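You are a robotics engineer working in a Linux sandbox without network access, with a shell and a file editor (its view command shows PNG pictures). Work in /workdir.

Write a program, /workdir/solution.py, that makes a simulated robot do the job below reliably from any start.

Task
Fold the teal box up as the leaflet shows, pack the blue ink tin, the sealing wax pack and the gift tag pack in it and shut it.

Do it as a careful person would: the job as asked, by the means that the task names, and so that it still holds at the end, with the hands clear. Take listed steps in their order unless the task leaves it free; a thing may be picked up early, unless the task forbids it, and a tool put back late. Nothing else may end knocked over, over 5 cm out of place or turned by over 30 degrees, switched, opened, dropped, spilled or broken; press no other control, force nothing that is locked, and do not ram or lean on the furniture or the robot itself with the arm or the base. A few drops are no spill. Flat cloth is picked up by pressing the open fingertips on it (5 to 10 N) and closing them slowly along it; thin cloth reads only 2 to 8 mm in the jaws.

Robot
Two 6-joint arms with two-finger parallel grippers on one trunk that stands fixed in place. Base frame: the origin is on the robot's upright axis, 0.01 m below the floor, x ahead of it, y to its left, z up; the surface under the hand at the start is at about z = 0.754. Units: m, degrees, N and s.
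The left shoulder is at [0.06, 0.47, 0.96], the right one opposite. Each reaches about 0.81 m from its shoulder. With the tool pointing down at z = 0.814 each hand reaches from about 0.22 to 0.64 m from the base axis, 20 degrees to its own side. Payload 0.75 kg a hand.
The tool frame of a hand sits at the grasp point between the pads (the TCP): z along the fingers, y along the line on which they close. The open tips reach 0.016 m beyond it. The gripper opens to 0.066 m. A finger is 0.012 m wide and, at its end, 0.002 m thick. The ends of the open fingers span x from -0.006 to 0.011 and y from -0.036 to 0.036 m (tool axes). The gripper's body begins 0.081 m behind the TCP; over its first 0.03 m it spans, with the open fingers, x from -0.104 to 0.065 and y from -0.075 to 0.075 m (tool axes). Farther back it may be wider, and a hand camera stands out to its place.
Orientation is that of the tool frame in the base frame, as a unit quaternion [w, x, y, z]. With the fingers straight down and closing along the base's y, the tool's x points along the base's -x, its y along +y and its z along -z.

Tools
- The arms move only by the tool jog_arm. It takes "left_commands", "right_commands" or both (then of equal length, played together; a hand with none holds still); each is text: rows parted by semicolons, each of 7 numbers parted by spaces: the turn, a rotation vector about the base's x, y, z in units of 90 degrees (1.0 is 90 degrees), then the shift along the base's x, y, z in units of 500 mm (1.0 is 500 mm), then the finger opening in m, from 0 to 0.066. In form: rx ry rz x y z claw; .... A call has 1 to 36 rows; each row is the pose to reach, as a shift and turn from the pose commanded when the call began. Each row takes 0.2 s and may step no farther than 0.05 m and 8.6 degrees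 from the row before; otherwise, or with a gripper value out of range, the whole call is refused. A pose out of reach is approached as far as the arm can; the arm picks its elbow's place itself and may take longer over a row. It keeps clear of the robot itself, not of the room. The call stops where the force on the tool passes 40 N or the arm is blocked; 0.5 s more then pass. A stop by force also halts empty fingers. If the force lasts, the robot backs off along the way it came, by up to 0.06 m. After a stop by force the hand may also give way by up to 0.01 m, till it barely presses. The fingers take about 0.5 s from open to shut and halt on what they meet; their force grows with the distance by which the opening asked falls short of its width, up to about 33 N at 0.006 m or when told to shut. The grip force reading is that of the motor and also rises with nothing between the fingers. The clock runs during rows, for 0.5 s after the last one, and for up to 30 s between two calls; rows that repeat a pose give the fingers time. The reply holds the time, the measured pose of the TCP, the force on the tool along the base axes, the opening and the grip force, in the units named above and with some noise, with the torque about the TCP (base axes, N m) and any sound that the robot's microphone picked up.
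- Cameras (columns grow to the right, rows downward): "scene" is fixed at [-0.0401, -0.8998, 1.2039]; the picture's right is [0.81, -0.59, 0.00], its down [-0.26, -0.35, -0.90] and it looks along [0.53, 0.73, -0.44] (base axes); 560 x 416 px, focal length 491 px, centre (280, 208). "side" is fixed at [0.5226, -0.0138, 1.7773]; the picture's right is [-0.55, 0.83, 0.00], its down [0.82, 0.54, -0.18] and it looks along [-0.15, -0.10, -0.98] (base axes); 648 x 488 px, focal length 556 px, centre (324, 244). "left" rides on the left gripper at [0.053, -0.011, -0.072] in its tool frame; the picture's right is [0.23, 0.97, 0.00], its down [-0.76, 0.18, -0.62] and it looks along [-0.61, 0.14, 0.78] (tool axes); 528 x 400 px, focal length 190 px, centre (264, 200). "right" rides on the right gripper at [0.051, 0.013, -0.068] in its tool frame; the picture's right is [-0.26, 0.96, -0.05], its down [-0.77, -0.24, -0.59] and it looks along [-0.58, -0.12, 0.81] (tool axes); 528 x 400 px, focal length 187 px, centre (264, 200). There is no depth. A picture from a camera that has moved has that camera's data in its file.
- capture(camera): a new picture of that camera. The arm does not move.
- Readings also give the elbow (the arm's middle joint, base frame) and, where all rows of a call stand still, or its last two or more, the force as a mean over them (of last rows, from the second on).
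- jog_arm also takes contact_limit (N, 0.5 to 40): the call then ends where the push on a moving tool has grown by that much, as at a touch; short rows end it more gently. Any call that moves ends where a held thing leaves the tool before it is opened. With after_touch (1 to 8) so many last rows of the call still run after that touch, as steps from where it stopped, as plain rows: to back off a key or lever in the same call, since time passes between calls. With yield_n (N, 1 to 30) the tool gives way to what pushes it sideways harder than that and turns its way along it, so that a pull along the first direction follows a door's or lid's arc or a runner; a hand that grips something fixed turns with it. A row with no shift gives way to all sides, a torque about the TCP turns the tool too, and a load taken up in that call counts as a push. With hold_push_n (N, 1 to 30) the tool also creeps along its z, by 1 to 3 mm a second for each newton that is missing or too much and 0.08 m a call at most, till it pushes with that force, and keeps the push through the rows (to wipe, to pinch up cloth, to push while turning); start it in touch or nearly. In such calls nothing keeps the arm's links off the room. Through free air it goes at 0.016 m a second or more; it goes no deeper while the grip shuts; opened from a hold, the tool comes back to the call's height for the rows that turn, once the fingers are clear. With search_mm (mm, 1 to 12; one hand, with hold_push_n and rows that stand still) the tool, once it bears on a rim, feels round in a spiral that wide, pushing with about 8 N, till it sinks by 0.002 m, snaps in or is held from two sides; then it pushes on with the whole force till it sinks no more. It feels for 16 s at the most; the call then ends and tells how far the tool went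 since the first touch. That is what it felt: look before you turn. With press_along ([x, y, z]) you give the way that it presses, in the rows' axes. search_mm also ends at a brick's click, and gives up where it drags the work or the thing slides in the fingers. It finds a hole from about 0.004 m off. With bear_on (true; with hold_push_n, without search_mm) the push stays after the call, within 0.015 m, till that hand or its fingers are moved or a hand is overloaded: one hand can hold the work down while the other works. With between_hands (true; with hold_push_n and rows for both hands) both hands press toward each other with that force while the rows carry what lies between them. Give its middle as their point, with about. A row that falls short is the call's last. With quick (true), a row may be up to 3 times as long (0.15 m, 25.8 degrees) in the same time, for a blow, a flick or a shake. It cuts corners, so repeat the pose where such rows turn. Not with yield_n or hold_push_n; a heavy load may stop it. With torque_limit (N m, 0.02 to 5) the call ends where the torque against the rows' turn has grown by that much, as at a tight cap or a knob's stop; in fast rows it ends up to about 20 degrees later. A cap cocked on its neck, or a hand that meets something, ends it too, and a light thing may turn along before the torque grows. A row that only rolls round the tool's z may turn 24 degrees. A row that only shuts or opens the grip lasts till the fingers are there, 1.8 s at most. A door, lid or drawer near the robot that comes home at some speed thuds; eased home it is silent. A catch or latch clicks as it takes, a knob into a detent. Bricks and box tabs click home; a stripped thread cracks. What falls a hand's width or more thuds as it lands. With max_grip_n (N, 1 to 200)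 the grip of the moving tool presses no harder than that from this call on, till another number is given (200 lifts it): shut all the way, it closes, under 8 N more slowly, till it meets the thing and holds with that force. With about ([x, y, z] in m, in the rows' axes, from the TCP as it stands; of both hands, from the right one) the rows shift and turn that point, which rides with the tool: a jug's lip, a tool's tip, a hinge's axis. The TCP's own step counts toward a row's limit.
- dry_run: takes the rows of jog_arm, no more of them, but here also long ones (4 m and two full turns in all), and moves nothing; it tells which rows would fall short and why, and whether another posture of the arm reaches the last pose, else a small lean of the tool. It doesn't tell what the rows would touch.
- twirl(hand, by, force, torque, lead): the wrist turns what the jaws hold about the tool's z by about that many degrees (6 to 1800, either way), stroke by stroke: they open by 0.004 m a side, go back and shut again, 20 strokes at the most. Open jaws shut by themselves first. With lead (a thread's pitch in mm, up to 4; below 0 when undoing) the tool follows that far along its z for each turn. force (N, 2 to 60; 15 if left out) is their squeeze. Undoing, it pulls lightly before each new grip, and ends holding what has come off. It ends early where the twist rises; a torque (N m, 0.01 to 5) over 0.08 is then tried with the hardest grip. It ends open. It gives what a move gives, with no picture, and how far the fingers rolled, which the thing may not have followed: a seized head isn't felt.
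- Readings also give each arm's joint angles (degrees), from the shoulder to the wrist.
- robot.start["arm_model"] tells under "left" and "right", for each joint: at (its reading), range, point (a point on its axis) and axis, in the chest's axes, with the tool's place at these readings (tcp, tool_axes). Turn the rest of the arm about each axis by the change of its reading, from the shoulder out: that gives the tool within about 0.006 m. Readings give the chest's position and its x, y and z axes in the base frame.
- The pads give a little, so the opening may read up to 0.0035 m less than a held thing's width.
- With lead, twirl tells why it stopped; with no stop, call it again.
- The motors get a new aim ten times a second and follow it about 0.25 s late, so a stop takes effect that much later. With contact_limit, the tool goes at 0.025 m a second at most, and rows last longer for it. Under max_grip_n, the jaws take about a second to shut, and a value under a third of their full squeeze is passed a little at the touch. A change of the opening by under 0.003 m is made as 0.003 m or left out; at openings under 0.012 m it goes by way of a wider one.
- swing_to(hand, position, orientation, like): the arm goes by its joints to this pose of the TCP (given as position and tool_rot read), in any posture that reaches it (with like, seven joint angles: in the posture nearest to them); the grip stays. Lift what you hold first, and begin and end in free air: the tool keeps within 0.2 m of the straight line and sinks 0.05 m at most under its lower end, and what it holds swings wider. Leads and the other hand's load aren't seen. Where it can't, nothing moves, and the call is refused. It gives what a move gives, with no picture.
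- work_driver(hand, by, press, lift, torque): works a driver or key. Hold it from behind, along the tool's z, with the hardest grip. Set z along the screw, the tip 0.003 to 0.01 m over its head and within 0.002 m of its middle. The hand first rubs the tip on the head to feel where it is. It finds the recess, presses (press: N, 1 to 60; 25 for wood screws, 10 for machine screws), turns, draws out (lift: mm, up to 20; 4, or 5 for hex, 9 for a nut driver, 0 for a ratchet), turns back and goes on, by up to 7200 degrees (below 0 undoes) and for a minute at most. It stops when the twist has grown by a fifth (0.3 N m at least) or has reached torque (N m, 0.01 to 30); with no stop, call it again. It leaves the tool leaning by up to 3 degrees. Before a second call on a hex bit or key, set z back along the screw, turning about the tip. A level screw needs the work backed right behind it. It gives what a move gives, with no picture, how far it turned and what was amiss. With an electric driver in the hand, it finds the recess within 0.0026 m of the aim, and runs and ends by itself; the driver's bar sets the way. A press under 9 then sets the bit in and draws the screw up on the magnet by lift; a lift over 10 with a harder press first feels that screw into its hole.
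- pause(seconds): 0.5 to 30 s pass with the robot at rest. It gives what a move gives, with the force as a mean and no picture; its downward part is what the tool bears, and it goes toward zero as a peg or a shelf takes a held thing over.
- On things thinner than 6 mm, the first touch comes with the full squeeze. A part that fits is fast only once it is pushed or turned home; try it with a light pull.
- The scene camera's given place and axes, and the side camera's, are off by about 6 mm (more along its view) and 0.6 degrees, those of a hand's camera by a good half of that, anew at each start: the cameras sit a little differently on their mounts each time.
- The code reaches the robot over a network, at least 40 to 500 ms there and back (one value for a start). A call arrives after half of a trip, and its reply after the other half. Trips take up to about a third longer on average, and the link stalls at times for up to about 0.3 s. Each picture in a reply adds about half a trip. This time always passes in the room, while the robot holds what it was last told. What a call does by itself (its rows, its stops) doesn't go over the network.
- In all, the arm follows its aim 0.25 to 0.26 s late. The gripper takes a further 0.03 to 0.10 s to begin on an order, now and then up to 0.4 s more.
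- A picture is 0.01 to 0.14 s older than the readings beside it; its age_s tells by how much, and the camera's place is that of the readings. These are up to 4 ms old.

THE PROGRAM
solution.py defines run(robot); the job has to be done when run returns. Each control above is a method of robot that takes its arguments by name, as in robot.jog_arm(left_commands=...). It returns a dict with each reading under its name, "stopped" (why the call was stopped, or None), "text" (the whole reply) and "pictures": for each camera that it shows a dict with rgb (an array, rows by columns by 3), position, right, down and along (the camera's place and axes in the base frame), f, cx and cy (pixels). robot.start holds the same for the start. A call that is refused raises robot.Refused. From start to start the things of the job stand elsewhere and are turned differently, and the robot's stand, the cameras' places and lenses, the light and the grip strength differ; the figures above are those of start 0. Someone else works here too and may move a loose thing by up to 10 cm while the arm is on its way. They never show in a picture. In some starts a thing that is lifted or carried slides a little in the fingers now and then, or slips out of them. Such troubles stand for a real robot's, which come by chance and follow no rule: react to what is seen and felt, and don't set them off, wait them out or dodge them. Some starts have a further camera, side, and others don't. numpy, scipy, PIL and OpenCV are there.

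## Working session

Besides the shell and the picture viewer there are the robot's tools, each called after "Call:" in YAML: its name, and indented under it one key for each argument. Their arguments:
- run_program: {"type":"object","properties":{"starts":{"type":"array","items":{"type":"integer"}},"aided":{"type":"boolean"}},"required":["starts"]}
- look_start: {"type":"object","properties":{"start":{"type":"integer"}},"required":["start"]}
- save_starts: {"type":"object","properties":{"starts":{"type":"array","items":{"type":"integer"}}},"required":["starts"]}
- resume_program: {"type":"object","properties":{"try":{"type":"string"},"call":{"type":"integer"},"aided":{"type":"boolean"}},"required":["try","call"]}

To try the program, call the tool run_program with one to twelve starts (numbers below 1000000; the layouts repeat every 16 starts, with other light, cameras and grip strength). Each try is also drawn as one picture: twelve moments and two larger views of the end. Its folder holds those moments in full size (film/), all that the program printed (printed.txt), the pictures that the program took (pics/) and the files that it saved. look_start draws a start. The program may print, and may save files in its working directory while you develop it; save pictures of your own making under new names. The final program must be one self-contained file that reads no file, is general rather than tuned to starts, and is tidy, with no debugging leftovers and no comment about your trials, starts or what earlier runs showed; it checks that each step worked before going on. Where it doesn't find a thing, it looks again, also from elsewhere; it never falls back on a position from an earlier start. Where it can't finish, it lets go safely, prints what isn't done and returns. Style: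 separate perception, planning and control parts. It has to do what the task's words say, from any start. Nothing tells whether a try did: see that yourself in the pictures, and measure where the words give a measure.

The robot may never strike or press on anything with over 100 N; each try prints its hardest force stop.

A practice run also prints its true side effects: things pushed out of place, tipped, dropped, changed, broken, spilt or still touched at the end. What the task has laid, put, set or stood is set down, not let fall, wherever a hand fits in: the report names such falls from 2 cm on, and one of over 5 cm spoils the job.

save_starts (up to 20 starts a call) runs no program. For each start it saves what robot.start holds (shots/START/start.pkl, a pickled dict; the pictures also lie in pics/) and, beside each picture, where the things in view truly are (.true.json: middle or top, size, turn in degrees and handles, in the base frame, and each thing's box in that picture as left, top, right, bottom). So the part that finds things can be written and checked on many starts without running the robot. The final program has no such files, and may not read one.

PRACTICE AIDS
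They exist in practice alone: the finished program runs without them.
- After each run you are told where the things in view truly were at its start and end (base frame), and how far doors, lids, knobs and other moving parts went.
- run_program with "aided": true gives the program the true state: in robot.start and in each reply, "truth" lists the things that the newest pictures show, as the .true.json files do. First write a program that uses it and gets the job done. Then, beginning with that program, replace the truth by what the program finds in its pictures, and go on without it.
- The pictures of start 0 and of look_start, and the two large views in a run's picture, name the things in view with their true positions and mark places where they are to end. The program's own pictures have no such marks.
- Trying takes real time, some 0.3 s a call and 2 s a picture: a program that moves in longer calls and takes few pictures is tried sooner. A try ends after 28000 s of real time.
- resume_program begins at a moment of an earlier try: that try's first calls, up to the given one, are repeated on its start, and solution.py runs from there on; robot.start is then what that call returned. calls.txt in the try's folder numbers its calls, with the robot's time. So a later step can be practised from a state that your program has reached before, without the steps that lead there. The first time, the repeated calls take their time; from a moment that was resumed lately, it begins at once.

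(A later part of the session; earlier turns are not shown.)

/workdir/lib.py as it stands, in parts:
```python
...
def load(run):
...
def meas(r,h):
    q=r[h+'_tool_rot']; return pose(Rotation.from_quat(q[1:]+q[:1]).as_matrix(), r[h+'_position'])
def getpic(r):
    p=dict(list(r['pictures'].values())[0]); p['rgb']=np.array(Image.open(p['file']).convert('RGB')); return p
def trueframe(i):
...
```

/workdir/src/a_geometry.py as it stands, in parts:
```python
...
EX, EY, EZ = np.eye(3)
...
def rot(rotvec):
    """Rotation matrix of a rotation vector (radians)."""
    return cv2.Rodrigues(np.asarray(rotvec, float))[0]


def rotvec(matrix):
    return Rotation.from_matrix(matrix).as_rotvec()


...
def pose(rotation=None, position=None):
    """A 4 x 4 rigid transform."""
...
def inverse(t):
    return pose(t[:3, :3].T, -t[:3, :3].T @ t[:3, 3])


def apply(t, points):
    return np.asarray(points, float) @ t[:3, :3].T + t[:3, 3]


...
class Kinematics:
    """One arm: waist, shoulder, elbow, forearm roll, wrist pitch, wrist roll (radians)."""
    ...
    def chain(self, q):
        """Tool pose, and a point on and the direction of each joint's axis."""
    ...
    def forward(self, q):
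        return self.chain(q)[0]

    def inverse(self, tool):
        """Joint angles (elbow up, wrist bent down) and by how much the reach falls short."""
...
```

```bash
cd /workdir; cat > tmp/g.py <<'E'
from lib import *
L=load('004_start13'); ims=[]
for n,name,kw,r,note in L:
    if 'left_position' in r: T=meas(r,'left'); w=r['left_width']
    if name=='capture' and kw['camera']=='scene':
        p=getpic(r); im=cv2.resize((255*(p['rgb']/255.)**0.55).astype('u1'),None,fx=2,fy=2,interpolation=cv2.INTER_CUBIC)
        def pr(P):
            d=apply(T,np.array(P)/1000)-p['position']; return (int(2*(p['cx']+p['f']*(d@p['right'])/(d@p['along']))),int(2*(p['cy']+p['f']*(d@p['down'])/(d@p['along']))))
        ax=EX if abs(T[:3,0]@p['right'])>0.7 else EY
        for z in range(-140,21,20):
            for a in range(-120,121,20): cv2.circle(im,pr(ax*a+EZ*z),2,(255,0,0) if a==0 or z==0 else ((0,255,0) if a>0 else (255,255,0)),-1)
        ims.append(im[40:760,200:920])
S=np.vstack([np.hstack([ims[0],ims[8]]),np.hstack([ims[4],ims[5]])])
Image.fromarray(S).save('tmp/m.png')
E
./py tmp/g.py
```

```text
(no output)
```

View /workdir/tmp/m.png

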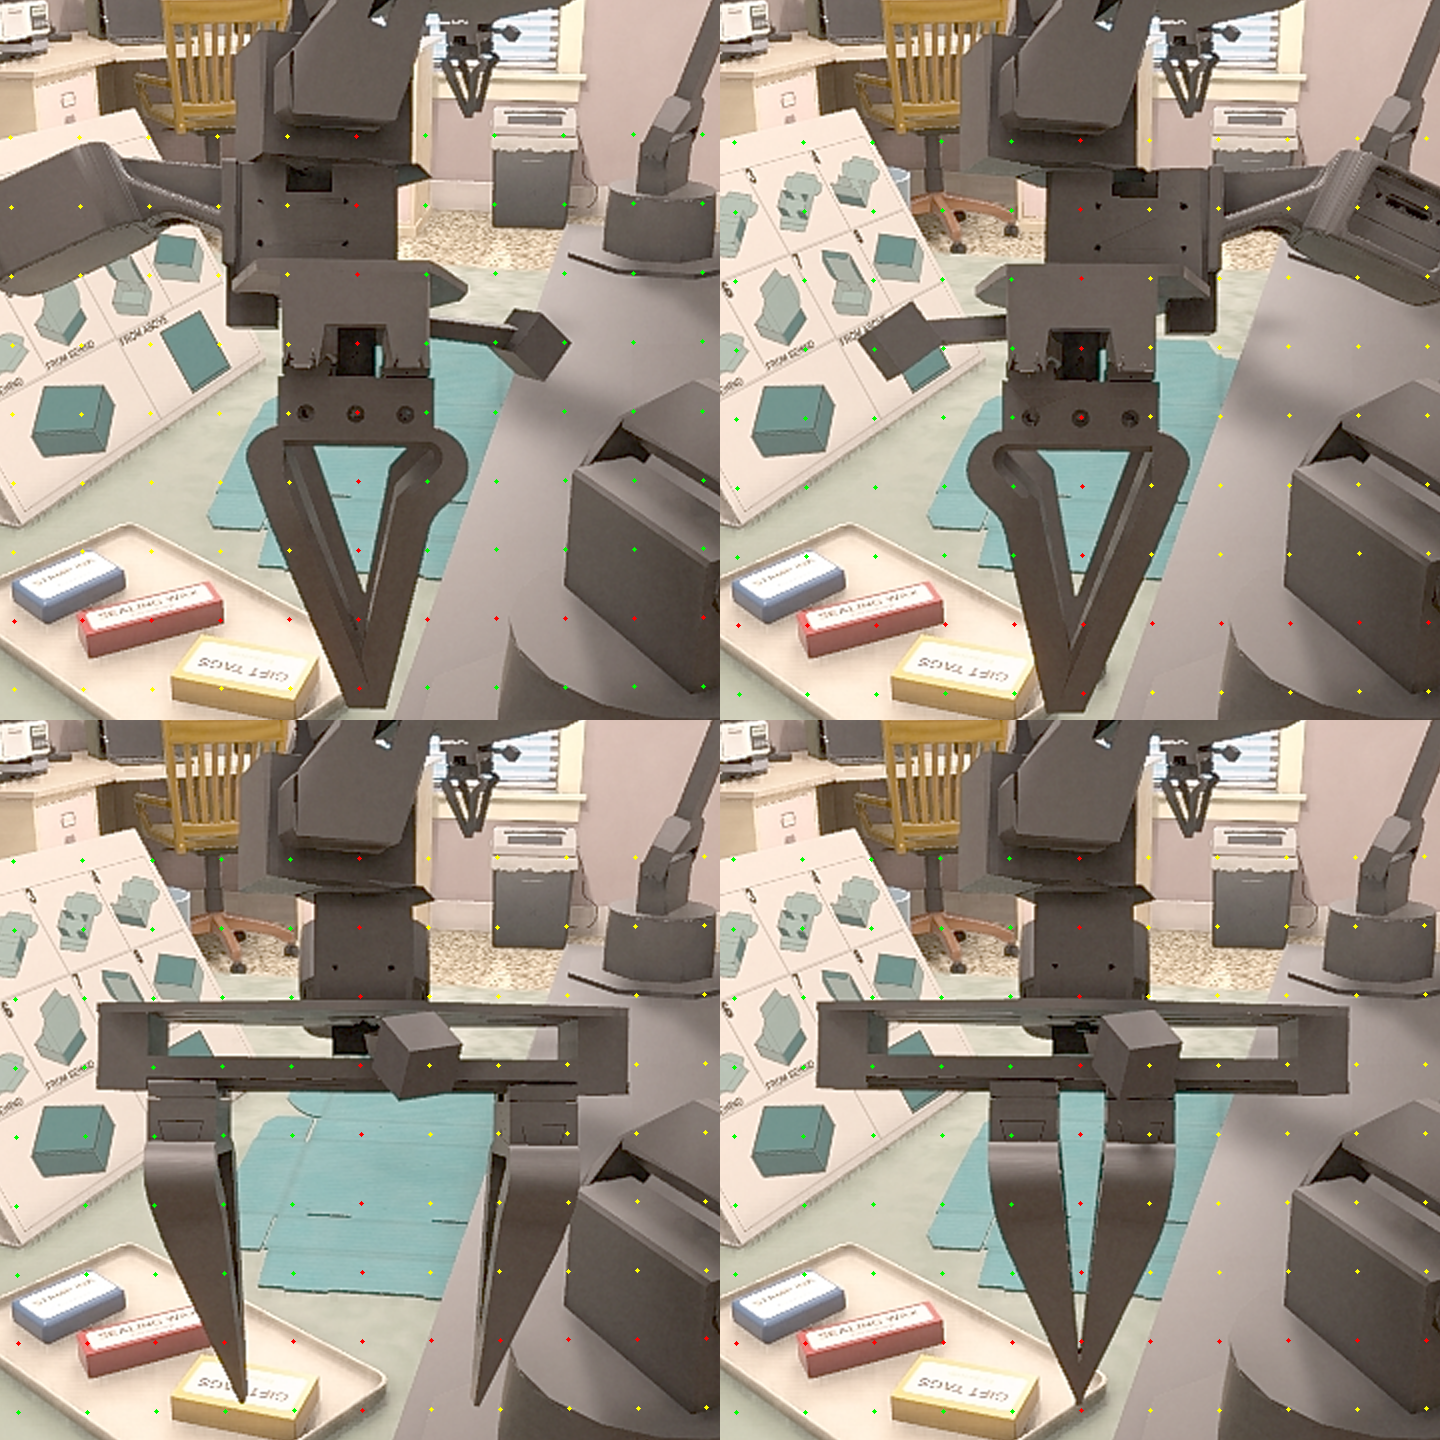

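```bash
cd /workdir
cat > tmp/o2.py <<'E'
from lib import *
X,Y=np.meshgrid(np.arange(170,-170,-1/3.)/1000,np.arange(220,-360,-1/3.)/1000,indexing='ij')
def ortho(p,B,z=0.003):
    P=apply(B,np.stack([X,Y,0*X+z],-1))-p['position']
    z=P@p['along'];u=p['cx']+p['f']*(P@p['right'])/z-.5;w=p['cy']+p['f']*(P@p['down'])/z-.5
    return cv2.remap(p['rgb'],u.astype('f4'),w.astype('f4'),cv2.INTER_CUBIC)
L=load('003_start6'); B,_=trueframe(6)
im=ortho(getpic(L[3][3]),B)
im=np.clip((im.astype(float)-60)*1.9,0,255).astype('u1')
for x in range(-160,161,20):
    for y in range(-340,221,20):
        cv2.circle(im,((220-y)*3,(170-x)*3),2 if x%100 or y%100 else 4,(255,0,0),-1)
Image.fromarray(im).save('tmp/m.png')
L=load('004_start13'); B,_=trueframe(13)
seen={}
for l in L:
    for t in l[3].get('truth',[]): seen[t['name']]=t
for n,t in seen.items():
    if 'lid' in n: print(n,[(k,(apply(inverse(B),t[k])*1000).round(1)) for k in ('centre','pivot','handles') if k in t],t['shut_open'])
E
./py tmp/o2.py
```

```text
teal box lid flap [('centre', array([  -0.2, -309.4,    1.2])), ('pivot', array([  -0.5, -288.2,    1.2])), ('handles', array([[  -0.1, -324.6,    1.2]]))] [90.0, 0.0]
teal box lid [('centre', array([   0.4, -211.7,    1.2])), ('pivot', array([   0.2, -135. ,    1.2]))] [90.0, 0.0]
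teal box right lid wing [('centre', array([-109.9, -214.6,    1.2])), ('pivot', array([ -89.3, -211.2,    1.2])), ('handles', array([[-126.7, -227.5,    1.2]]))] [90.0, 0.0]
teal box left lid wing [('centre', array([ 109.9, -214.8,    1.2])), ('pivot', array([  89.2, -211.1,    1.2])), ('handles', array([[ 126.4, -227. ,    1.2]]))] [90.0, 0.0]
```

View /workdir/tmp/m.png

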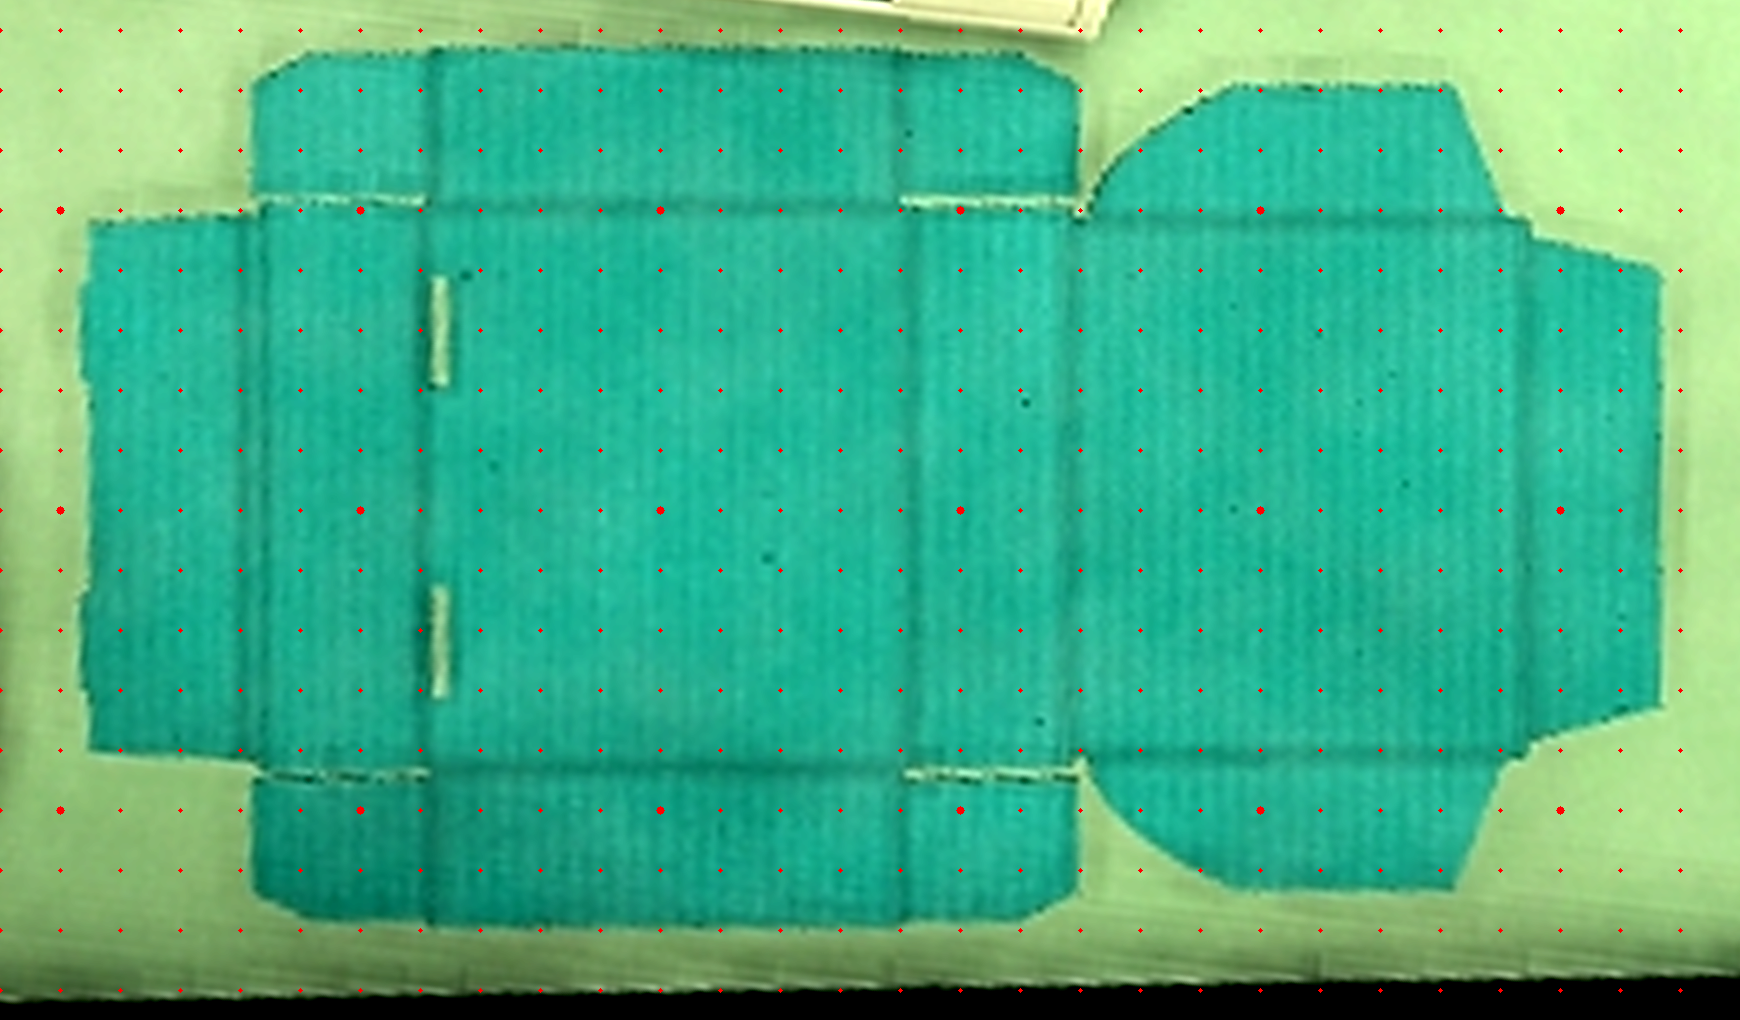

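```bash
cd /workdir; cat > tmp/flat.py <<'E'
from lib import *
half=[(0,191.8),(35,191.8),(38,194.3),(65,194.3),(68,191.8),(87.5,191.8),(90.8,141.3),(91,135),None,(97,137.3),(135,137.3),(144.3,120),(145.5,78.3),(146.5,78),(146.5,-78),(145.5,-78.3),(144.3,-120),(135,-137.3),(97,-137.3),None,(94,-141),(107,-149.5),(120,-164),(129,-179),(133.5,-190),(133.5,-263),(92,-279),None,(83,-289),(73,-332),(0,-332),None,(33,78.3),(33,72.3),(70,72.3),(70,78.3),(33,78.3)]
PTS=[];NRM=[];SEG=[]
for k,(a,b) in enumerate(zip(half[:-1],half[1:])):
    if a is None or b is None: continue
    a=np.array(a);b=np.array(b);l=np.linalg.norm(b-a)
    if l<5: continue
    d=(b-a)/l; n=np.array([-d[1],d[0]]); m=max(1,int(l/4))
    for s in (np.arange(m)+.5)/m:
        for sx in (1,-1):
            p=a+(b-a)*s; PTS.append([p[0]*sx/1000,p[1]/1000,0.003]);NRM.append([n[0]*sx,n[1],0]);SEG.append(k)
PTS=np.array(PTS);NRM=np.array(NRM);SEG=np.array(SEG)
def campose(p):
    R=np.array([p['right'],p['down'],p['along']]).T; u,_,v=np.linalg.svd(R); return pose(u@v,p['position'])
def proj(p,C,P):
    Q=apply(inverse(C),P); z=np.maximum(Q[:,2],1e-3)
    return np.stack([p['cx']-.5+p['f']*Q[:,0]/z,p['cy']-.5+p['f']*Q[:,1]/z],1)
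def samp(im,uv): return cv2.remap(im,uv[...,0].astype('f4'),uv[...,1].astype('f4'),cv2.INTER_LINEAR,borderValue=0)
def fit(p,C0,dark,draw=None):
    rgb=cv2.GaussianBlur(p['rgb'].astype('f4'),(0,0),0.7)+4
    t=(rgb[...,1]+rgb[...,2]-2*rgb[...,0])/rgb.sum(2)
    valid=(~dark).astype('f4')
    x=np.zeros(6); mk=lambda x: C0@pose(rot(x[:3]),x[3:])
    for rad in (30,20,12,6,3,3):
        C=mk(x); uv=proj(p,C,PTS); tg=proj(p,C,PTS+np.cross(NRM,EZ)*1e-3)-uv; n=np.stack([tg[:,1],-tg[:,0]],1); n/=np.linalg.norm(n,axis=1)[:,None]+1e-9
        sc=((proj(p,C,PTS+NRM*1e-3)-uv)*n).sum(1); n*=np.sign(sc)[:,None]
        s=np.arange(-rad-2,rad+2.1,0.5); L=uv[:,None]+n[:,None]*s[None,:,None]
        v=samp(t,L); ok=samp(valid,L)>0.99
        g=(v[:,:-6]-v[:,6:])*(ok[:,:-6]&ok[:,6:]); s=s[3:-3]
        k=np.argmax(g*np.exp(-.5*(s/rad)**2),1).clip(1,len(s)-2); i=np.arange(len(k))
        a,b,c=g[i,k-1],g[i,k],g[i,k+1]; off=s[k]+0.5*np.clip((a-c)/(2*(a-2*b+c)-1e-9),-1,1)
        m=(b>0.1)&(a>0)&(c>0)&ok[:,ok.shape[1]//2]
        tgt=(uv+n*off[:,None])[m]
        f=lambda x: np.concatenate([((proj(p,mk(x),PTS[m])-tgt)*n[m]).sum(1)/(rad/6),x[:3]/0.08,x[3:]/0.01])
        sol=least_squares(f,x,loss='cauchy'); x=sol.x
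    C=mk(x); res=((proj(p,C,PTS[m])-tgt)*n[m]).sum(1)
    if draw is not None:
        im=cv2.resize(p['rgb'],None,fx=2,fy=2,interpolation=cv2.INTER_CUBIC)
        for u,o in zip(proj(p,C,PTS),m):
            if abs(u).max()<2000: cv2.circle(im,(int(u[0]*2+1),int(u[1]*2+1)),1,(255,0,0) if o else (255,255,0),-1)
        draw.append(im)
    return C,dict(m=m,res=res,tgt=tgt,n=n[m],H=sol.jac.T@sol.jac,sc=np.abs(sc[m]))
if __name__=='__main__':
  out={}
  for run,i in (('003_start1',1),('003_start6',6)):
    L=load(run);B,_=trueframe(i)
    for h in ('left','right'):
        K=Kinematics(L[0][3]['arm_model'][h]); D=[];rec=[]
        pics=[(L[k-1],getpic(l[3])) for k,l in enumerate(L) if l[1]=='capture' and l[2]['camera']==h][:30]
        mx=np.percentile([p['rgb'].max(2) for _,p in pics],75,axis=0); dark=cv2.dilate((mx<75).astype('u1'),np.ones((7,7)))>0
        for l,p in pics:
            C0=inverse(B)@campose(p); C,inf=fit(p,C0,dark,D)
            T0=meas(l[3],h); T=B@C@inverse(campose(p))@T0
            q=K.inverse(T0)[0]
            rec.append(dict(q=q,qc=K.inverse(l[4][h])[0],T0=T0,T=T,mount=inverse(T0)@campose(p),C=C,p={k:v for k,v in p.items() if k!='rgb'},**inf))
            if len(rec)<9: print(h,inf['m'].sum(),'%.2f'%np.median(abs(inf['res'])),(T-T0)[:3,3]*1000,np.degrees(rotvec(T[:3,:3]@T0[:3,:3].T)),'dq',np.degrees(K.inverse(T)[0]-q))
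        out[i,h]=(K,B,rec)
        Image.fromarray(np.vstack([np.hstack(D[k:k+2]) for k in (0,2)])).save(f'tmp/fit_{i}_{h}.png')
  pickle.dump(out,open('tmp/cal.pkl','wb'))
E
./py tmp/flat.py
```

```text
left 271 0.19 [ 8.04 -4.84 -2.82] [-1.37  2.25  3.24] dq [ 0.94  1.54 -1.34 -3.19  0.03 -0.32]
left 242 0.16 [ 4.37 -1.44 -7.52] [-1.13  2.4   2.26] dq [ 1.24  1.53 -1.63 -2.63  0.22 -0.84]
left 199 0.20 [ 6.04 -2.53 -5.2 ] [-1.24  2.1   2.93] dq [ 0.99  1.55 -1.81 -2.22  0.43 -1.19]
left 257 0.18 [ 3.9   1.61 -7.5 ] [-0.92  1.87  2.35] dq [ 1.33  0.57  0.42 -2.23 -0.87 -0.67]
left 199 0.12 [ 3.98 -2.47 -4.75] [-1.37  2.42  2.74] dq [ 0.92  1.16 -1.04 -2.69 -0.09 -0.88]
left 242 0.17 [ 3.   -1.42 -8.5 ] [-1.43  1.84  3.36] dq [ 1.    1.51 -1.2  -2.52 -0.14 -1.15]
left 141 0.18 [ 6.18 -0.17 -6.63] [-1.29  1.62  3.44] dq [ 1.21  1.45 -1.48 -2.32  0.07 -0.92]
left 262 0.20 [ 7.33 -5.51 -2.07] [-1.32  2.41  2.97] dq [ 0.82  1.48 -1.38 -2.88  0.03 -0.7 ]
right 161 0.15 [-3.06 -3.07  1.65] [ 0.11  0.75 -0.61] dq [-0.19 -0.75  0.53  1.68  0.44 -1.03]
right 222 0.19 [-3.21 -1.95  0.05] [ 0.02 -0.19 -0.54] dq [ 0.21 -0.74  1.19 -0.08 -0.67  0.71]
right 179 0.12 [-3.51 -4.6   0.05] [-0.14 -0.56 -1.05] dq [ 0.32 -1.04  1.69 -1.34 -1.45  2.06]
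right 162 0.16 [-4.19 -1.11 -1.2 ] [ 0.25  0.07 -0.28] dq [ 0.28 -0.59  1.3   0.11 -0.81  0.64]
right 137 0.18 [-2.55  0.88  0.36] [ 0.47  0.03 -0.38] dq [ 0.12 -0.82  1.55  0.42 -1.13  0.21]
right 86 0.07 [-2.52 -0.57  0.17] [ 0.26  0.42 -0.48] dq [-0.01 -0.4   0.76  0.57 -0.34  0.23]
right 79 0.20 [-3.67 -5.75 -2.19] [ 0.06 -0.21 -0.39] dq [ 0.18 -1.47  3.32 -0.91 -1.96  1.19]
right 170 0.17 [-3.96 -0.07 -0.26] [ 0.28  0.15 -0.38] dq [ 0.24 -0.54  1.02  0.34 -0.6   0.51]
left 306 0.17 [-4.57 -1.34 -5.53] [ 2.26  0.63 -2.33] dq [-0.52  1.3  -1.87  2.79  2.85 -1.23]
left 151 0.14 [ 2.48  1.08 -3.49] [ 2.7  -1.22  0.16] dq [-0.61  1.41 -2.03  2.93  2.46 -1.42]
left 216 0.13 [3.81 3.96 0.2 ] [ 3.37 -2.41  0.99] dq [-0.66  2.14 -3.85  3.38  3.64 -1.62]
left 233 0.12 [ 2.69  1.93 -4.37] [ 2.84 -0.61 -0.22] dq [-0.3   1.69 -2.79  2.32  3.26 -0.89]
left 259 0.13 [ 4.88  1.64 -0.38] [ 2.7  -1.49 -0.03] dq [-0.49  1.29 -1.88  2.83  2.44 -1.16]
left 135 0.13 [4.22 0.11 0.43] [ 2.57 -1.54 -0.41] dq [-0.58  1.15 -1.89  2.76  2.55 -0.93]
left 291 0.18 [-4.88 -0.41 -6.53] [ 2.36  0.31 -2.18] dq [-0.54  1.21 -1.6   2.62  2.57 -1.06]
left 265 0.15 [-5.76  1.24 -4.37] [ 2.72  1.12 -2.45] dq [-0.7   1.41 -2.4   3.08  3.28 -2.27]
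right 110 0.16 [-1.65  2.16 -1.35] [ 0.52 -0.13 -0.86] dq [ 0.3   0.04  0.3  -0.04 -0.88  1.18]
right 131 0.13 [ 3.76  0.04 -0.33] [ 0.4  -0.52 -1.19] dq [-0.19  0.03  0.16  0.26 -1.12  0.46]
right 130 0.10 [ 0.83  1.37 -1.78] [ 0.55 -0.36 -0.73] dq [ 0.01  0.11  0.27  0.05 -1.03  0.71]
right 73 0.11 [ 3.62 -1.37 -2.9 ] [ 0.06 -0.23 -0.59] dq [-0.36  0.33 -0.04 -0.16 -0.45  0.33]
right 65 0.13 [2.31 2.16 1.06] [-0.78 -0.77 -1.42] dq [ 0.43  0.34 -1.15 -1.91  0.11  2.7 ]
right 166 0.15 [ 2.91  0.64 -3.17] [ 0.17 -0.34 -0.64] dq [-0.2   0.42 -0.24  0.06 -0.63  0.31]
right 243 0.20 [ 4.75 -1.44 -2.59] [ 0.09  0.06 -0.85] dq [-0.53  0.31 -0.04  0.18 -0.4   0.09]
right 130 0.15 [0.54 1.12 0.75] [ 0.66 -0.19 -1.23] dq [ 0.01 -0.46  0.83  0.59 -1.36  0.4 ]
```

View /workdir/tmp/fit_1_right.png

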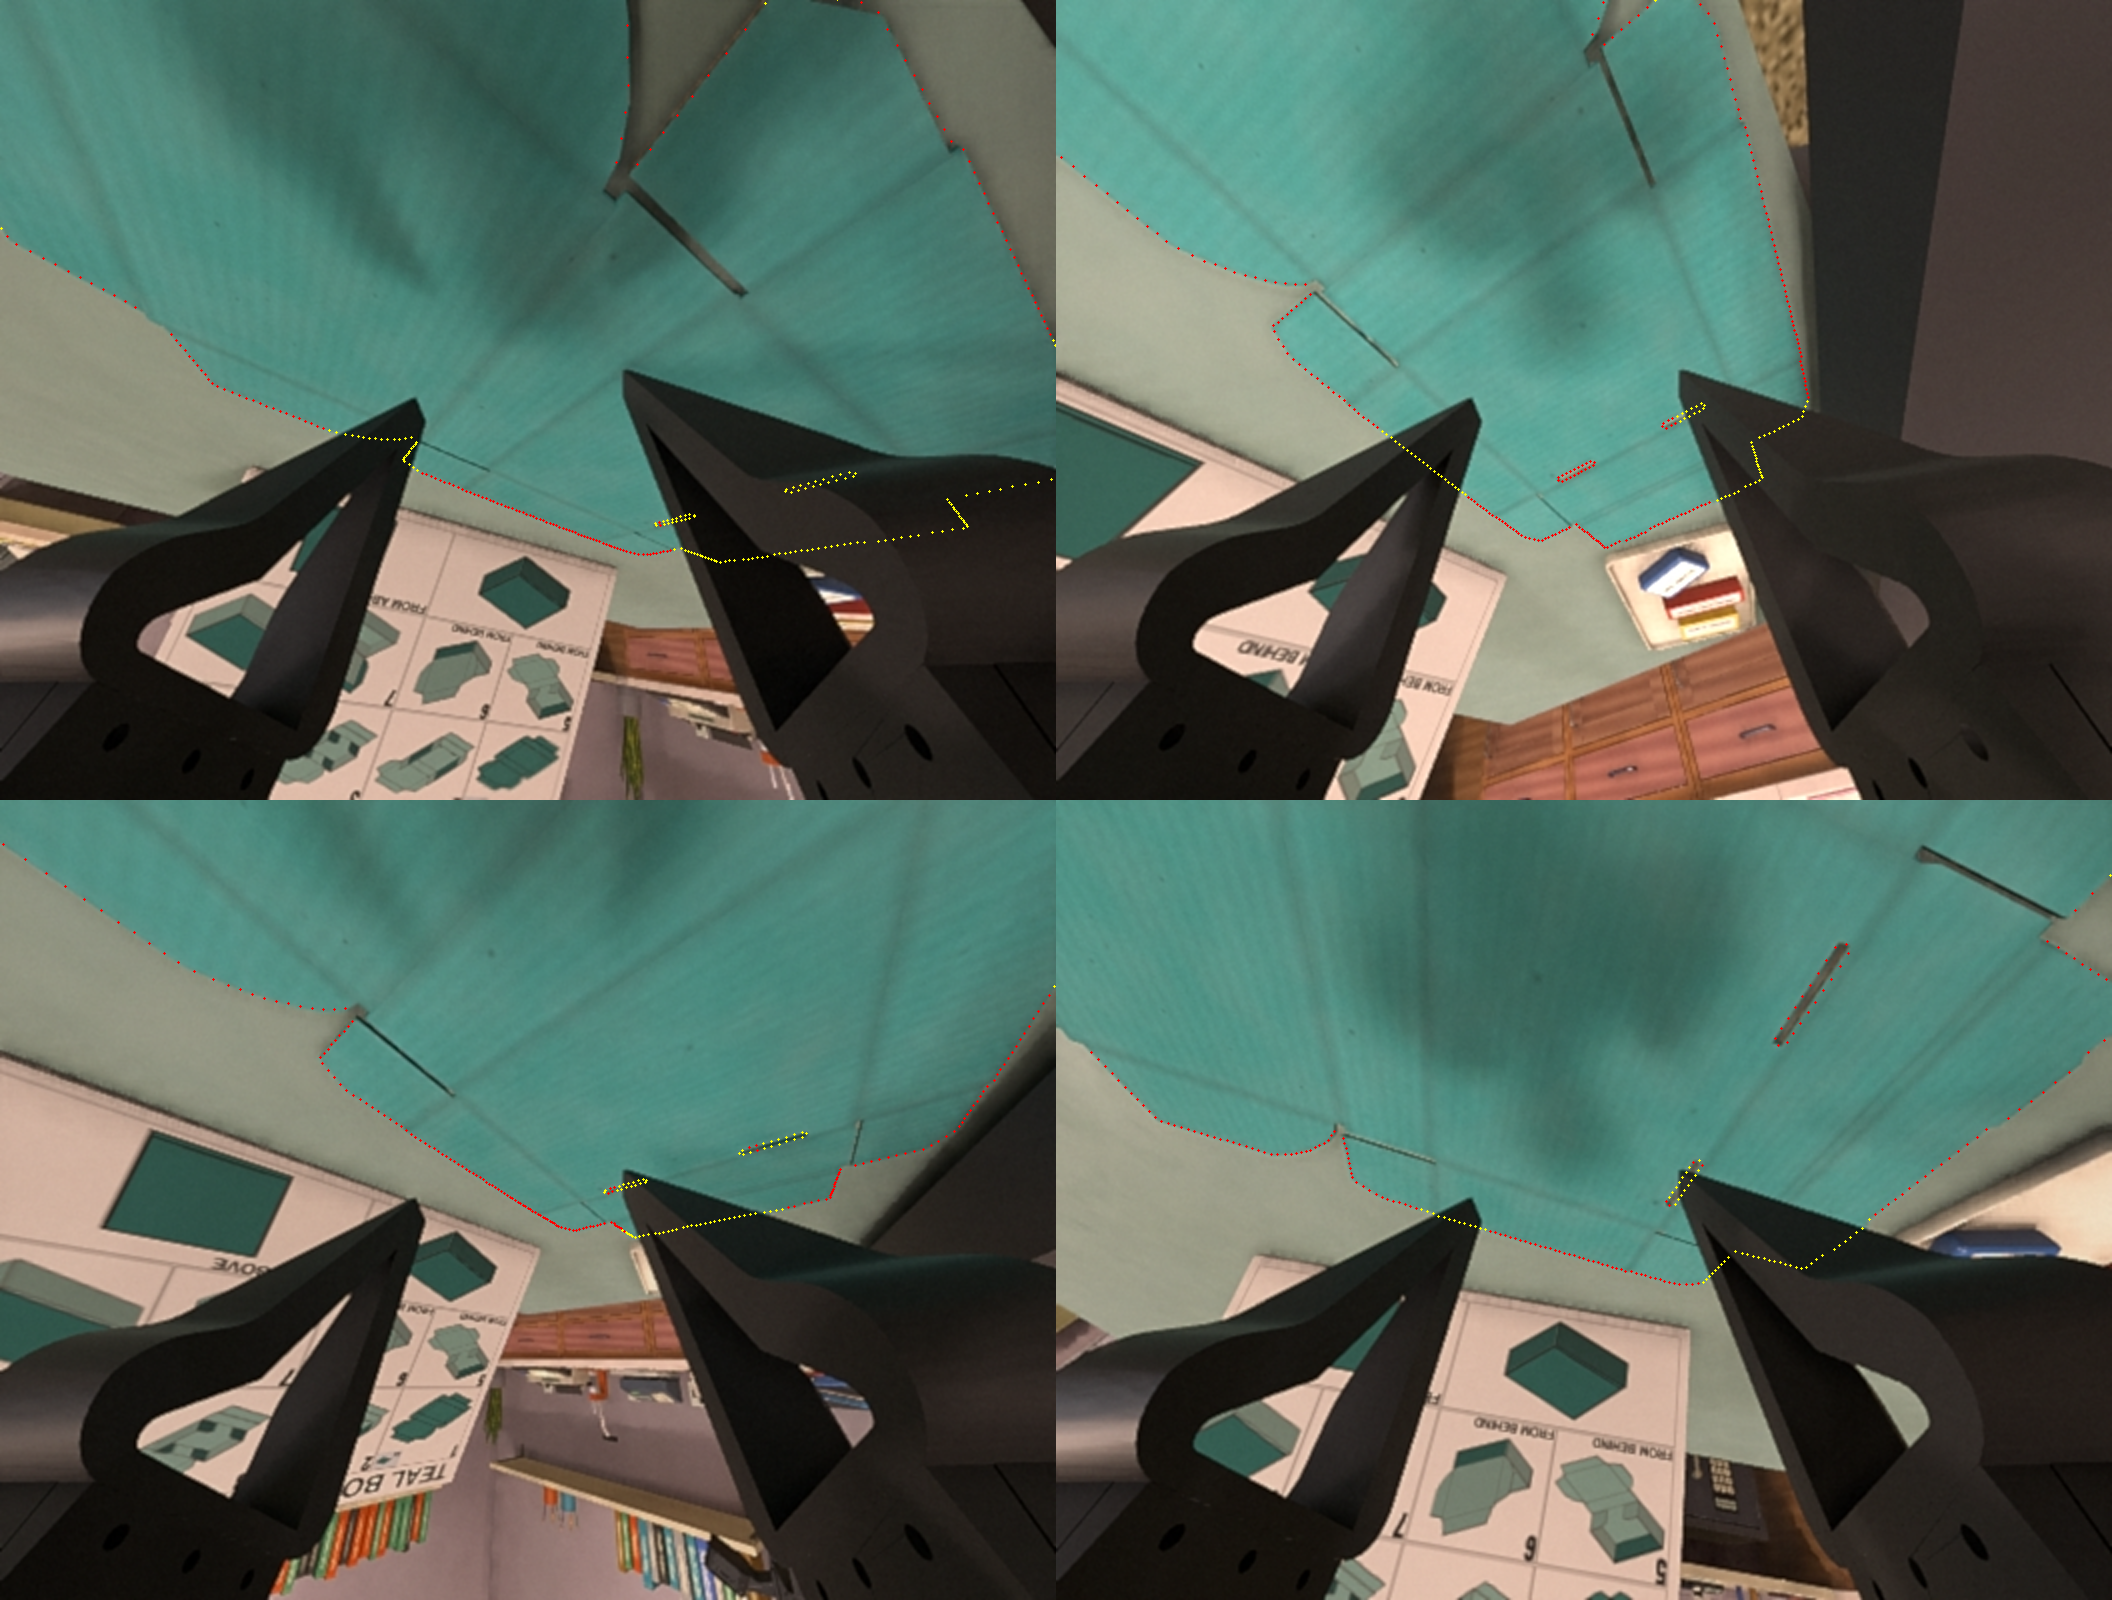

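```bash
cd /workdir; cat > tmp/ba.py <<'E'
from flat import *
out=pickle.load(open('tmp/cal.pkl','rb'))
def grav(K,q):
    T,P,A=K.chain(q); el=P[2];wr=P[3]
    ms=[((P[0]+el)/2,0.8,1),((el+wr)/2,0.75,2),(wr+T[:3,2]*0.04,0.15,4),(apply(T,[-0.012,0,-0.095]),0.6,5)]
    return np.array([sum(np.cross(c-P[j],-9.81*m*EZ)@A[j] for c,m,l in ms if l>=j) for j in range(6)])
seg={}
for key,(K,B,rec) in out.items():
    Bi=inverse(B)
    for r in rec: r['g']=grav(K,r['q'])
    def tool(x,r):
        g=r['g']; d=r['qc']-r['q']
        return K.forward(r['q']+x[:6]+x[12:18]*g+x[18:24]*np.tanh(d/0.002)+x[26:32]*np.tanh(g/0.03))
    def res(x):
        o=[]
        for r in rec:
            C=Bi@pose(None,x[32:35])@tool(x,r)@r['mount']@pose(rot(x[6:9]),x[9:12]); p=dict(r['p']);p['f']*=1+x[24]
            uv=proj(p,C,PTS[r['m']]); d=(uv-[p['cx'],p['cy']]); uv=uv+d*x[25]*((d/p['f'])**2).sum(1)[:,None]
            o.append(((uv-r['tgt'])*r['n']).sum(1))
        return o
    for name,idx in (('off+mount',list(range(12))+[32,33,34]),('+grav',list(range(12))+[32,33,34,13,14,15,16]),('+f,k',list(range(12))+[32,33,34,13,14,15,16,24,25]),('+play',list(range(12))+[32,33,34,13,14,15,16,18,21,23,29,30,31])):
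        def full(y):
            x=np.zeros(35);x[idx]=y;return x
        s=least_squares(lambda y:np.concatenate(res(full(y))+[y/0.03*0.3,full(y)[32:35]/0.0001]),np.zeros(len(idx)),loss='soft_l1',f_scale=0.3,x_scale=0.01,max_nfev=25)
        x=full(s.x); R=res(x)
        print(key,name,'med %.3f'%np.median(abs(np.concatenate(R))),'off',np.degrees(x[:6]),'mnt',np.degrees(x[6:9]),x[9:12]*1000,'g',np.degrees(x[13:17]),'play',np.degrees(x[[18,21,23,29,30,31]]),'f,k',x[24:26]*100,x[32:35]*1000)
    for r,e in zip(rec,R):
        for k,a,sc in zip(SEG[r['m']],e,r['sc']):
            if sc>0.7: seg.setdefault(k,[]).append(-a/sc)
for k in sorted(seg): print(half[k],half[k+1],len(seg[k]),'%.2f'%np.median(seg[k]))
E
./py tmp/ba.py
```

```text
(1, 'left') off+mount med 0.220 off [ 0.86 -0.13 -0.08 -2.31  0.56 -2.46] mnt [-0.09 -0.9   0.82] [ 0.78 -0.59  9.73] g [0. 0. 0. 0.] play [0. 0. 0. 0. 0. 0.] f,k [0. 0.] [ 0.07  1.14 -0.71]
(1, 'left') +grav med 0.213 off [ 0.86 -0.24 -0.31 -2.27  0.56  0.14] mnt [-0.26  0.7  -1.22] [-1.53 -0.26  9.3 ] g [ 0.    0.1  -0.23 -0.22] play [0. 0. 0. 0. 0. 0.] f,k [0. 0.] [ 0.01  0.77 -1.81]
(1, 'left') +f,k med 0.211 off [ 0.86 -0.21 -0.27 -2.27  0.56  0.57] mnt [-0.29  0.99 -1.55] [-2.05 -0.24  9.72] g [ 0.    0.08 -0.24 -0.22] play [0. 0. 0. 0. 0. 0.] f,k [-0.23 -0.04] [ 0.01  0.89 -1.65]
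(1, 'left') +play med 0.210 off [ 0.86 -0.23 -0.34 -2.28  0.56 -0.55] mnt [-0.22  0.28 -0.67] [-0.94 -0.2   9.25] g [-0.    0.11 -0.03 -0.2 ] play [ 0.    0.   -0.01 -0.04 -0.01 -0.  ] f,k [0. 0.] [ 0.    0.75 -1.86]
(1, 'right') off+mount med 0.335 off [-0.39  0.59 -0.06  0.5  -0.68  5.43] mnt [-0.05  2.99 -4.83] [-4.11 -2.32 -4.3 ] g [0. 0. 0. 0.] play [0. 0. 0. 0. 0. 0.] f,k [0. 0.] [-0.67 -1.07  2.33]
(1, 'right') +grav med 0.301 off [-0.37 -0.19  0.05  0.48 -0.8   0.88] mnt [ 0.2   0.49 -1.01] [ 0.59 -1.53 -4.13] g [ 0.04  0.14 -0.14 -0.07] play [0. 0. 0. 0. 0. 0.] f,k [0. 0.] [-0.02 -0.02  0.46]
(1, 'right') +f,k med 0.302 off [-0.37 -0.19  0.06  0.48 -0.82  0.8 ] mnt [ 0.21  0.45 -0.94] [ 0.68 -1.49 -4.01] g [ 0.04  0.14 -0.15 -0.06] play [0. 0. 0. 0. 0. 0.] f,k [-0.07 -0.  ] [-0.02 -0.02  0.48]
(1, 'right') +play med 0.300 off [-0.36 -0.16  0.08  0.49 -0.79  0.87] mnt [ 0.18  0.45 -1.01] [ 0.68 -1.35 -4.53] g [ 0.04  0.11 -0.1  -0.21] play [-0.02  0.02  0.01  0.    0.02  0.03] f,k [0. 0.] [-0.17 -0.18  0.05]
(6, 'left') off+mount med 0.234 off [ -0.99   0.08  -0.27   3.24   2.44 -11.59] mnt [-0.15 -5.66  7.78] [ 8.16 -0.44  1.48] g [0. 0. 0. 0.] play [0. 0. 0. 0. 0. 0.] f,k [0. 0.] [ 6.77 -3.21 -1.04]
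(6, 'left') +grav med 0.238 off [-0.97  0.43 -0.64  3.24  2.47 -6.87] mnt [-0.19 -3.01  3.9 ] [ 3.87 -0.99  0.97] g [-0.03  0.08  0.03 -0.14] play [0. 0. 0. 0. 0. 0.] f,k [0. 0.] [ 6.48 -3.15 -0.41]
(6, 'left') +f,k med 0.229 off [-0.96  0.57 -0.68  3.25  2.47 -3.05] mnt [-0.2  -0.75  0.77] [-0.16 -1.18  1.57] g [-0.03  0.07  0.04 -0.16] play [0. 0. 0. 0. 0. 0.] f,k [-0.47 -0.08] [ 6.21 -2.95 -0.  ]
(6, 'left') +play med 0.238 off [-0.96  0.47 -0.69  3.25  2.45 -6.12] mnt [-0.17 -2.56  3.27] [ 3.1  -1.02  0.99] g [-0.03  0.09 -0.08 -0.06] play [-0.01 -0.01 -0.01  0.01 -0.03 -0.05] f,k [0. 0.] [ 6.28 -3.05 -0.33]
(6, 'right') off+mount med 0.266 off [-0.34  0.06  0.57  0.73 -0.86 -1.03] mnt [-0.38 -0.68  0.61] [3.09 0.85 2.46] g [0. 0. 0. 0.] play [0. 0. 0. 0. 0. 0.] f,k [0. 0.] [ 0.43 -1.19  2.36]
(6, 'right') +grav med 0.246 off [-0.37 -0.51  0.5   0.67 -0.91  0.99] mnt [-0.37  0.56 -0.96] [1.7  1.29 1.94] g [ 0.03  0.15 -0.27 -0.14] play [0. 0. 0. 0. 0. 0.] f,k [0. 0.] [ 0.62 -0.02  0.12]
(6, 'right') +f,k med 0.245 off [-0.38 -0.45  0.47  0.67 -0.92  1.98] mnt [-0.36  1.19 -1.72] [0.88 1.43 2.38] g [ 0.02  0.15 -0.29 -0.12] play [0. 0. 0. 0. 0. 0.] f,k [-0.27  0.04] [ 0.4  -0.03  0.25]
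(6, 'right') +play med 0.242 off [-0.37 -0.35  0.36  0.65 -0.91  2.95] mnt [-0.39  1.82 -2.45] [-0.02  1.47  1.88] g [ 0.02  0.17 -0.38 -0.07] play [-0.   -0.02  0.02 -0.01 -0.01 -0.09] f,k [0. 0.] [ 0.32 -0.12  0.28]
(0, 191.8) (35, 191.8) 610 0.00
(38, 194.3) (65, 194.3) 399 0.47
(68, 191.8) (87.5, 191.8) 243 0.06
(87.5, 191.8) (90.8, 141.3) 845 0.10
(90.8, 141.3) (91, 135) 74 -0.19
(97, 137.3) (135, 137.3) 478 0.45
(135, 137.3) (144.3, 120) 109 -0.37
(144.3, 120) (145.5, 78.3) 332 -0.17
(146.5, 78) (146.5, -78) 1481 0.01
(145.5, -78.3) (144.3, -120) 299 -0.51
(144.3, -120) (135, -137.3) 56 -0.34
(135, -137.3) (97, -137.3) 231 0.85
(94, -141) (107, -149.5) 116 0.87
(107, -149.5) (120, -164) 134 0.52
(120, -164) (129, -179) 108 -0.29
(129, -179) (133.5, -190) 43 -0.29
(133.5, -190) (133.5, -263) 163 0.19
(133.5, -263) (92, -279) 23 0.41
(83, -289) (73, -332) 169 -0.03
(73, -332) (0, -332) 31 -0.02
(33, 78.3) (33, 72.3) 136 0.73
(33, 72.3) (70, 72.3) 1092 0.32
(70, 72.3) (70, 78.3) 107 0.79
(70, 78.3) (33, 78.3) 1030 1.29
```

```bash
cd /workdir
cat > tmp/fing.py <<'E'
from flat import *
D=[]
for i in range(16):
    d=pickle.load(open(f'shots/{i}/start.pkl','rb'))
    for h in ('left','right'):
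        p=d['pictures'][h]; D.append([len(D),p,inverse(meas(d,h))@campose(p),0.066])
# shut fingers, start 1 right
for n in ('004','009'):
    p=dict(D[3][1]); p['rgb']=np.array(Image.open(f'runs/002_start1/pics/{n}_right.png')); D.append([3,p,D[3][2],0.0])
G0=np.array([[-3,0],[9,0],[9,2],[-3,2],[-19,3.3],[19.5,3.3],[19.5,19],[-19,19]],float).ravel()
def verts(G,w,s):
    G=G.reshape(8,2); return np.c_[G[:,0],s*(G[:,1]+w*500),[16]*4+[-24]*4]/1000
EDG=[(0,1),(1,2),(2,3),(3,0),(0,4),(1,5),(2,6),(3,7)]
G=G0.copy(); X=np.zeros((32,6))
for rad in (12,8,5,3,2,2):
    obs=[]
    for k,p,M,w in D:
        C=M@pose(rot(X[k,:3]),X[k,3:]); g=cv2.GaussianBlur(p['rgb'].astype('f4').mean(2),(0,0),0.6)
        o=[]
        for s in (1,-1):
            uv=proj(p,C,verts(G,w,s)); hull=cv2.convexHull(uv.astype('f4'),returnPoints=False).ravel()
            for a,b in zip(hull,np.roll(hull,-1)):
                if (a,b) not in EDG and (b,a) not in EDG: continue
                if w==0 and min(a,b) in (0,1) and max(a,b) in (1,4,5): continue
                l=np.linalg.norm(uv[b]-uv[a]); t=(uv[b]-uv[a])/l; n=np.array([t[1],-t[0]]); n*=np.sign(n@(uv[a]-uv.mean(0)))
                m=int(min(12,l/2))
                for f in (np.arange(m)+.5)/m:
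                    V=verts(G,w,s); u=proj(p,C,(V[a]*(1-f)+V[b]*f)[None])[0]
                    ss=np.arange(-rad-1,rad+1.1,.5); v=samp(g,(u+n*ss[:,None])[None])[0]
                    gr=(v[4:]-v[:-4])*(v[:-4]<75); j=np.argmax(gr[1:-1])+1
                    if gr[j]<20: continue
                    gr=v[4:]-v[:-4]
                    off=ss[2+j]+.5*np.clip((gr[j-1]-gr[j+1])/(2*(gr[j-1]-2*gr[j]+gr[j+1])-1e-9),-1,1)
                    o.append((s,a,b,f,*(u+n*off),*n))
        obs.append(np.array(o))
    def res(x,parts=False):
        G=x[:16]; X=x[16:].reshape(32,6); out=[]
        for (k,p,M,w),o in zip(D,obs):
            V=verts(G,w,1); P=V[o[:,1].astype(int)]*(1-o[:,3:4])+V[o[:,2].astype(int)]*o[:,3:4]; P[:,1]*=o[:,0]
            out.append(((proj(p,M@pose(rot(X[k,:3]),X[k,3:]),P)-o[:,4:6])*o[:,6:8]).sum(1))
        if parts: return out
        e=np.concatenate(out)/(rad/5); e=np.sign(e)*np.sqrt(np.log1p(e*e))
        return np.concatenate([e,(X/[.005,.005,.005,.002,.002,.005]).ravel(),(G-G0)/2])
    s=least_squares(res,np.r_[G,X.ravel()],x_scale=np.r_[np.ones(16),np.ones(192)*.002],max_nfev=8); G=s.x[:16];X=s.x[16:].reshape(32,6)
    print(rad,np.median(abs(np.concatenate(res(s.x,True)))),G.reshape(8,2).round(1).tolist())
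print('mean',X.mean(0)*1000,'std',X.std(0)*1000); print(X[[2,3,12,13]]*1000)
ims=[]
for k,p,M,w in [D[i] for i in (2,3,12,33)]:
    im=cv2.resize((255*(p['rgb']/255.)**0.6).astype('u1'),None,fx=3,fy=3,interpolation=cv2.INTER_CUBIC)
    for s in (1,-1):
        uv=proj(p,M@pose(rot(X[k,:3]),X[k,3:]),verts(G,w,s))*3+1
        for a,b in EDG: cv2.line(im,tuple(uv[a].astype(int)),tuple(uv[b].astype(int)),(255,0,0))
    ims.append(im[400:850,400:1200])
Image.fromarray(np.vstack([np.hstack(ims[:2]),np.hstack(ims[2:])])).save('tmp/m.png')
pickle.dump(X,open('tmp/mounts.pkl','wb'))
E
time ./py tmp/fing.py
```

```text
12 0.22145528441415363 [[-2.0, 0.1], [7.8, -0.4], [8.0, 2.0], [-3.0, 2.0], [-16.2, 3.9], [19.5, 3.3], [16.4, 18.8], [-19.0, 19.0]]
8 0.12517972336918987 [[-1.4, -0.5], [8.2, -0.5], [8.2, 1.1], [-3.0, 2.0], [-15.7, 3.3], [19.5, 3.3], [16.3, 18.6], [-19.0, 19.0]]
5 0.09612264594357353 [[-1.4, -0.7], [8.3, -0.6], [8.2, 0.9], [-3.0, 2.0], [-15.5, 3.1], [19.5, 3.3], [16.3, 18.4], [-19.0, 19.0]]
3 0.07909966207320593 [[-1.3, -0.8], [8.3, -0.7], [8.2, 0.8], [-3.0, 2.0], [-15.4, 3.0], [19.5, 3.3], [16.3, 18.2], [-19.0, 19.0]]
2 0.07626596214478018 [[-1.3, -0.9], [8.4, -0.8], [8.1, 0.9], [-3.0, 2.0], [-15.4, 2.9], [19.5, 3.3], [16.3, 18.1], [-19.0, 19.0]]
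2 0.07688640347937914 [[-1.3, -0.9], [8.4, -0.8], [8.1, 0.8], [-3.0, 2.0], [-15.4, 2.9], [19.5, 3.3], [16.3, 18.1], [-19.0, 19.0]]
mean [ 0.4  -0.74 -0.6   0.02 -0.32  2.13] std [3.3  2.17 4.09 1.76 1.77 3.3 ]
[[-0.95 -2.84 -1.65 -0.05 -0.85 12.19]
 [ 8.71 -0.82  6.97  1.3  -1.01 -0.87]
 [ 2.15 -3.12 -3.66 -1.   -1.78  4.33]
 [-3.2  -2.46 -5.77  2.42  1.03  4.97]]
real	0m21.573s
user	0m30.005s
sys	0m0.180s
```

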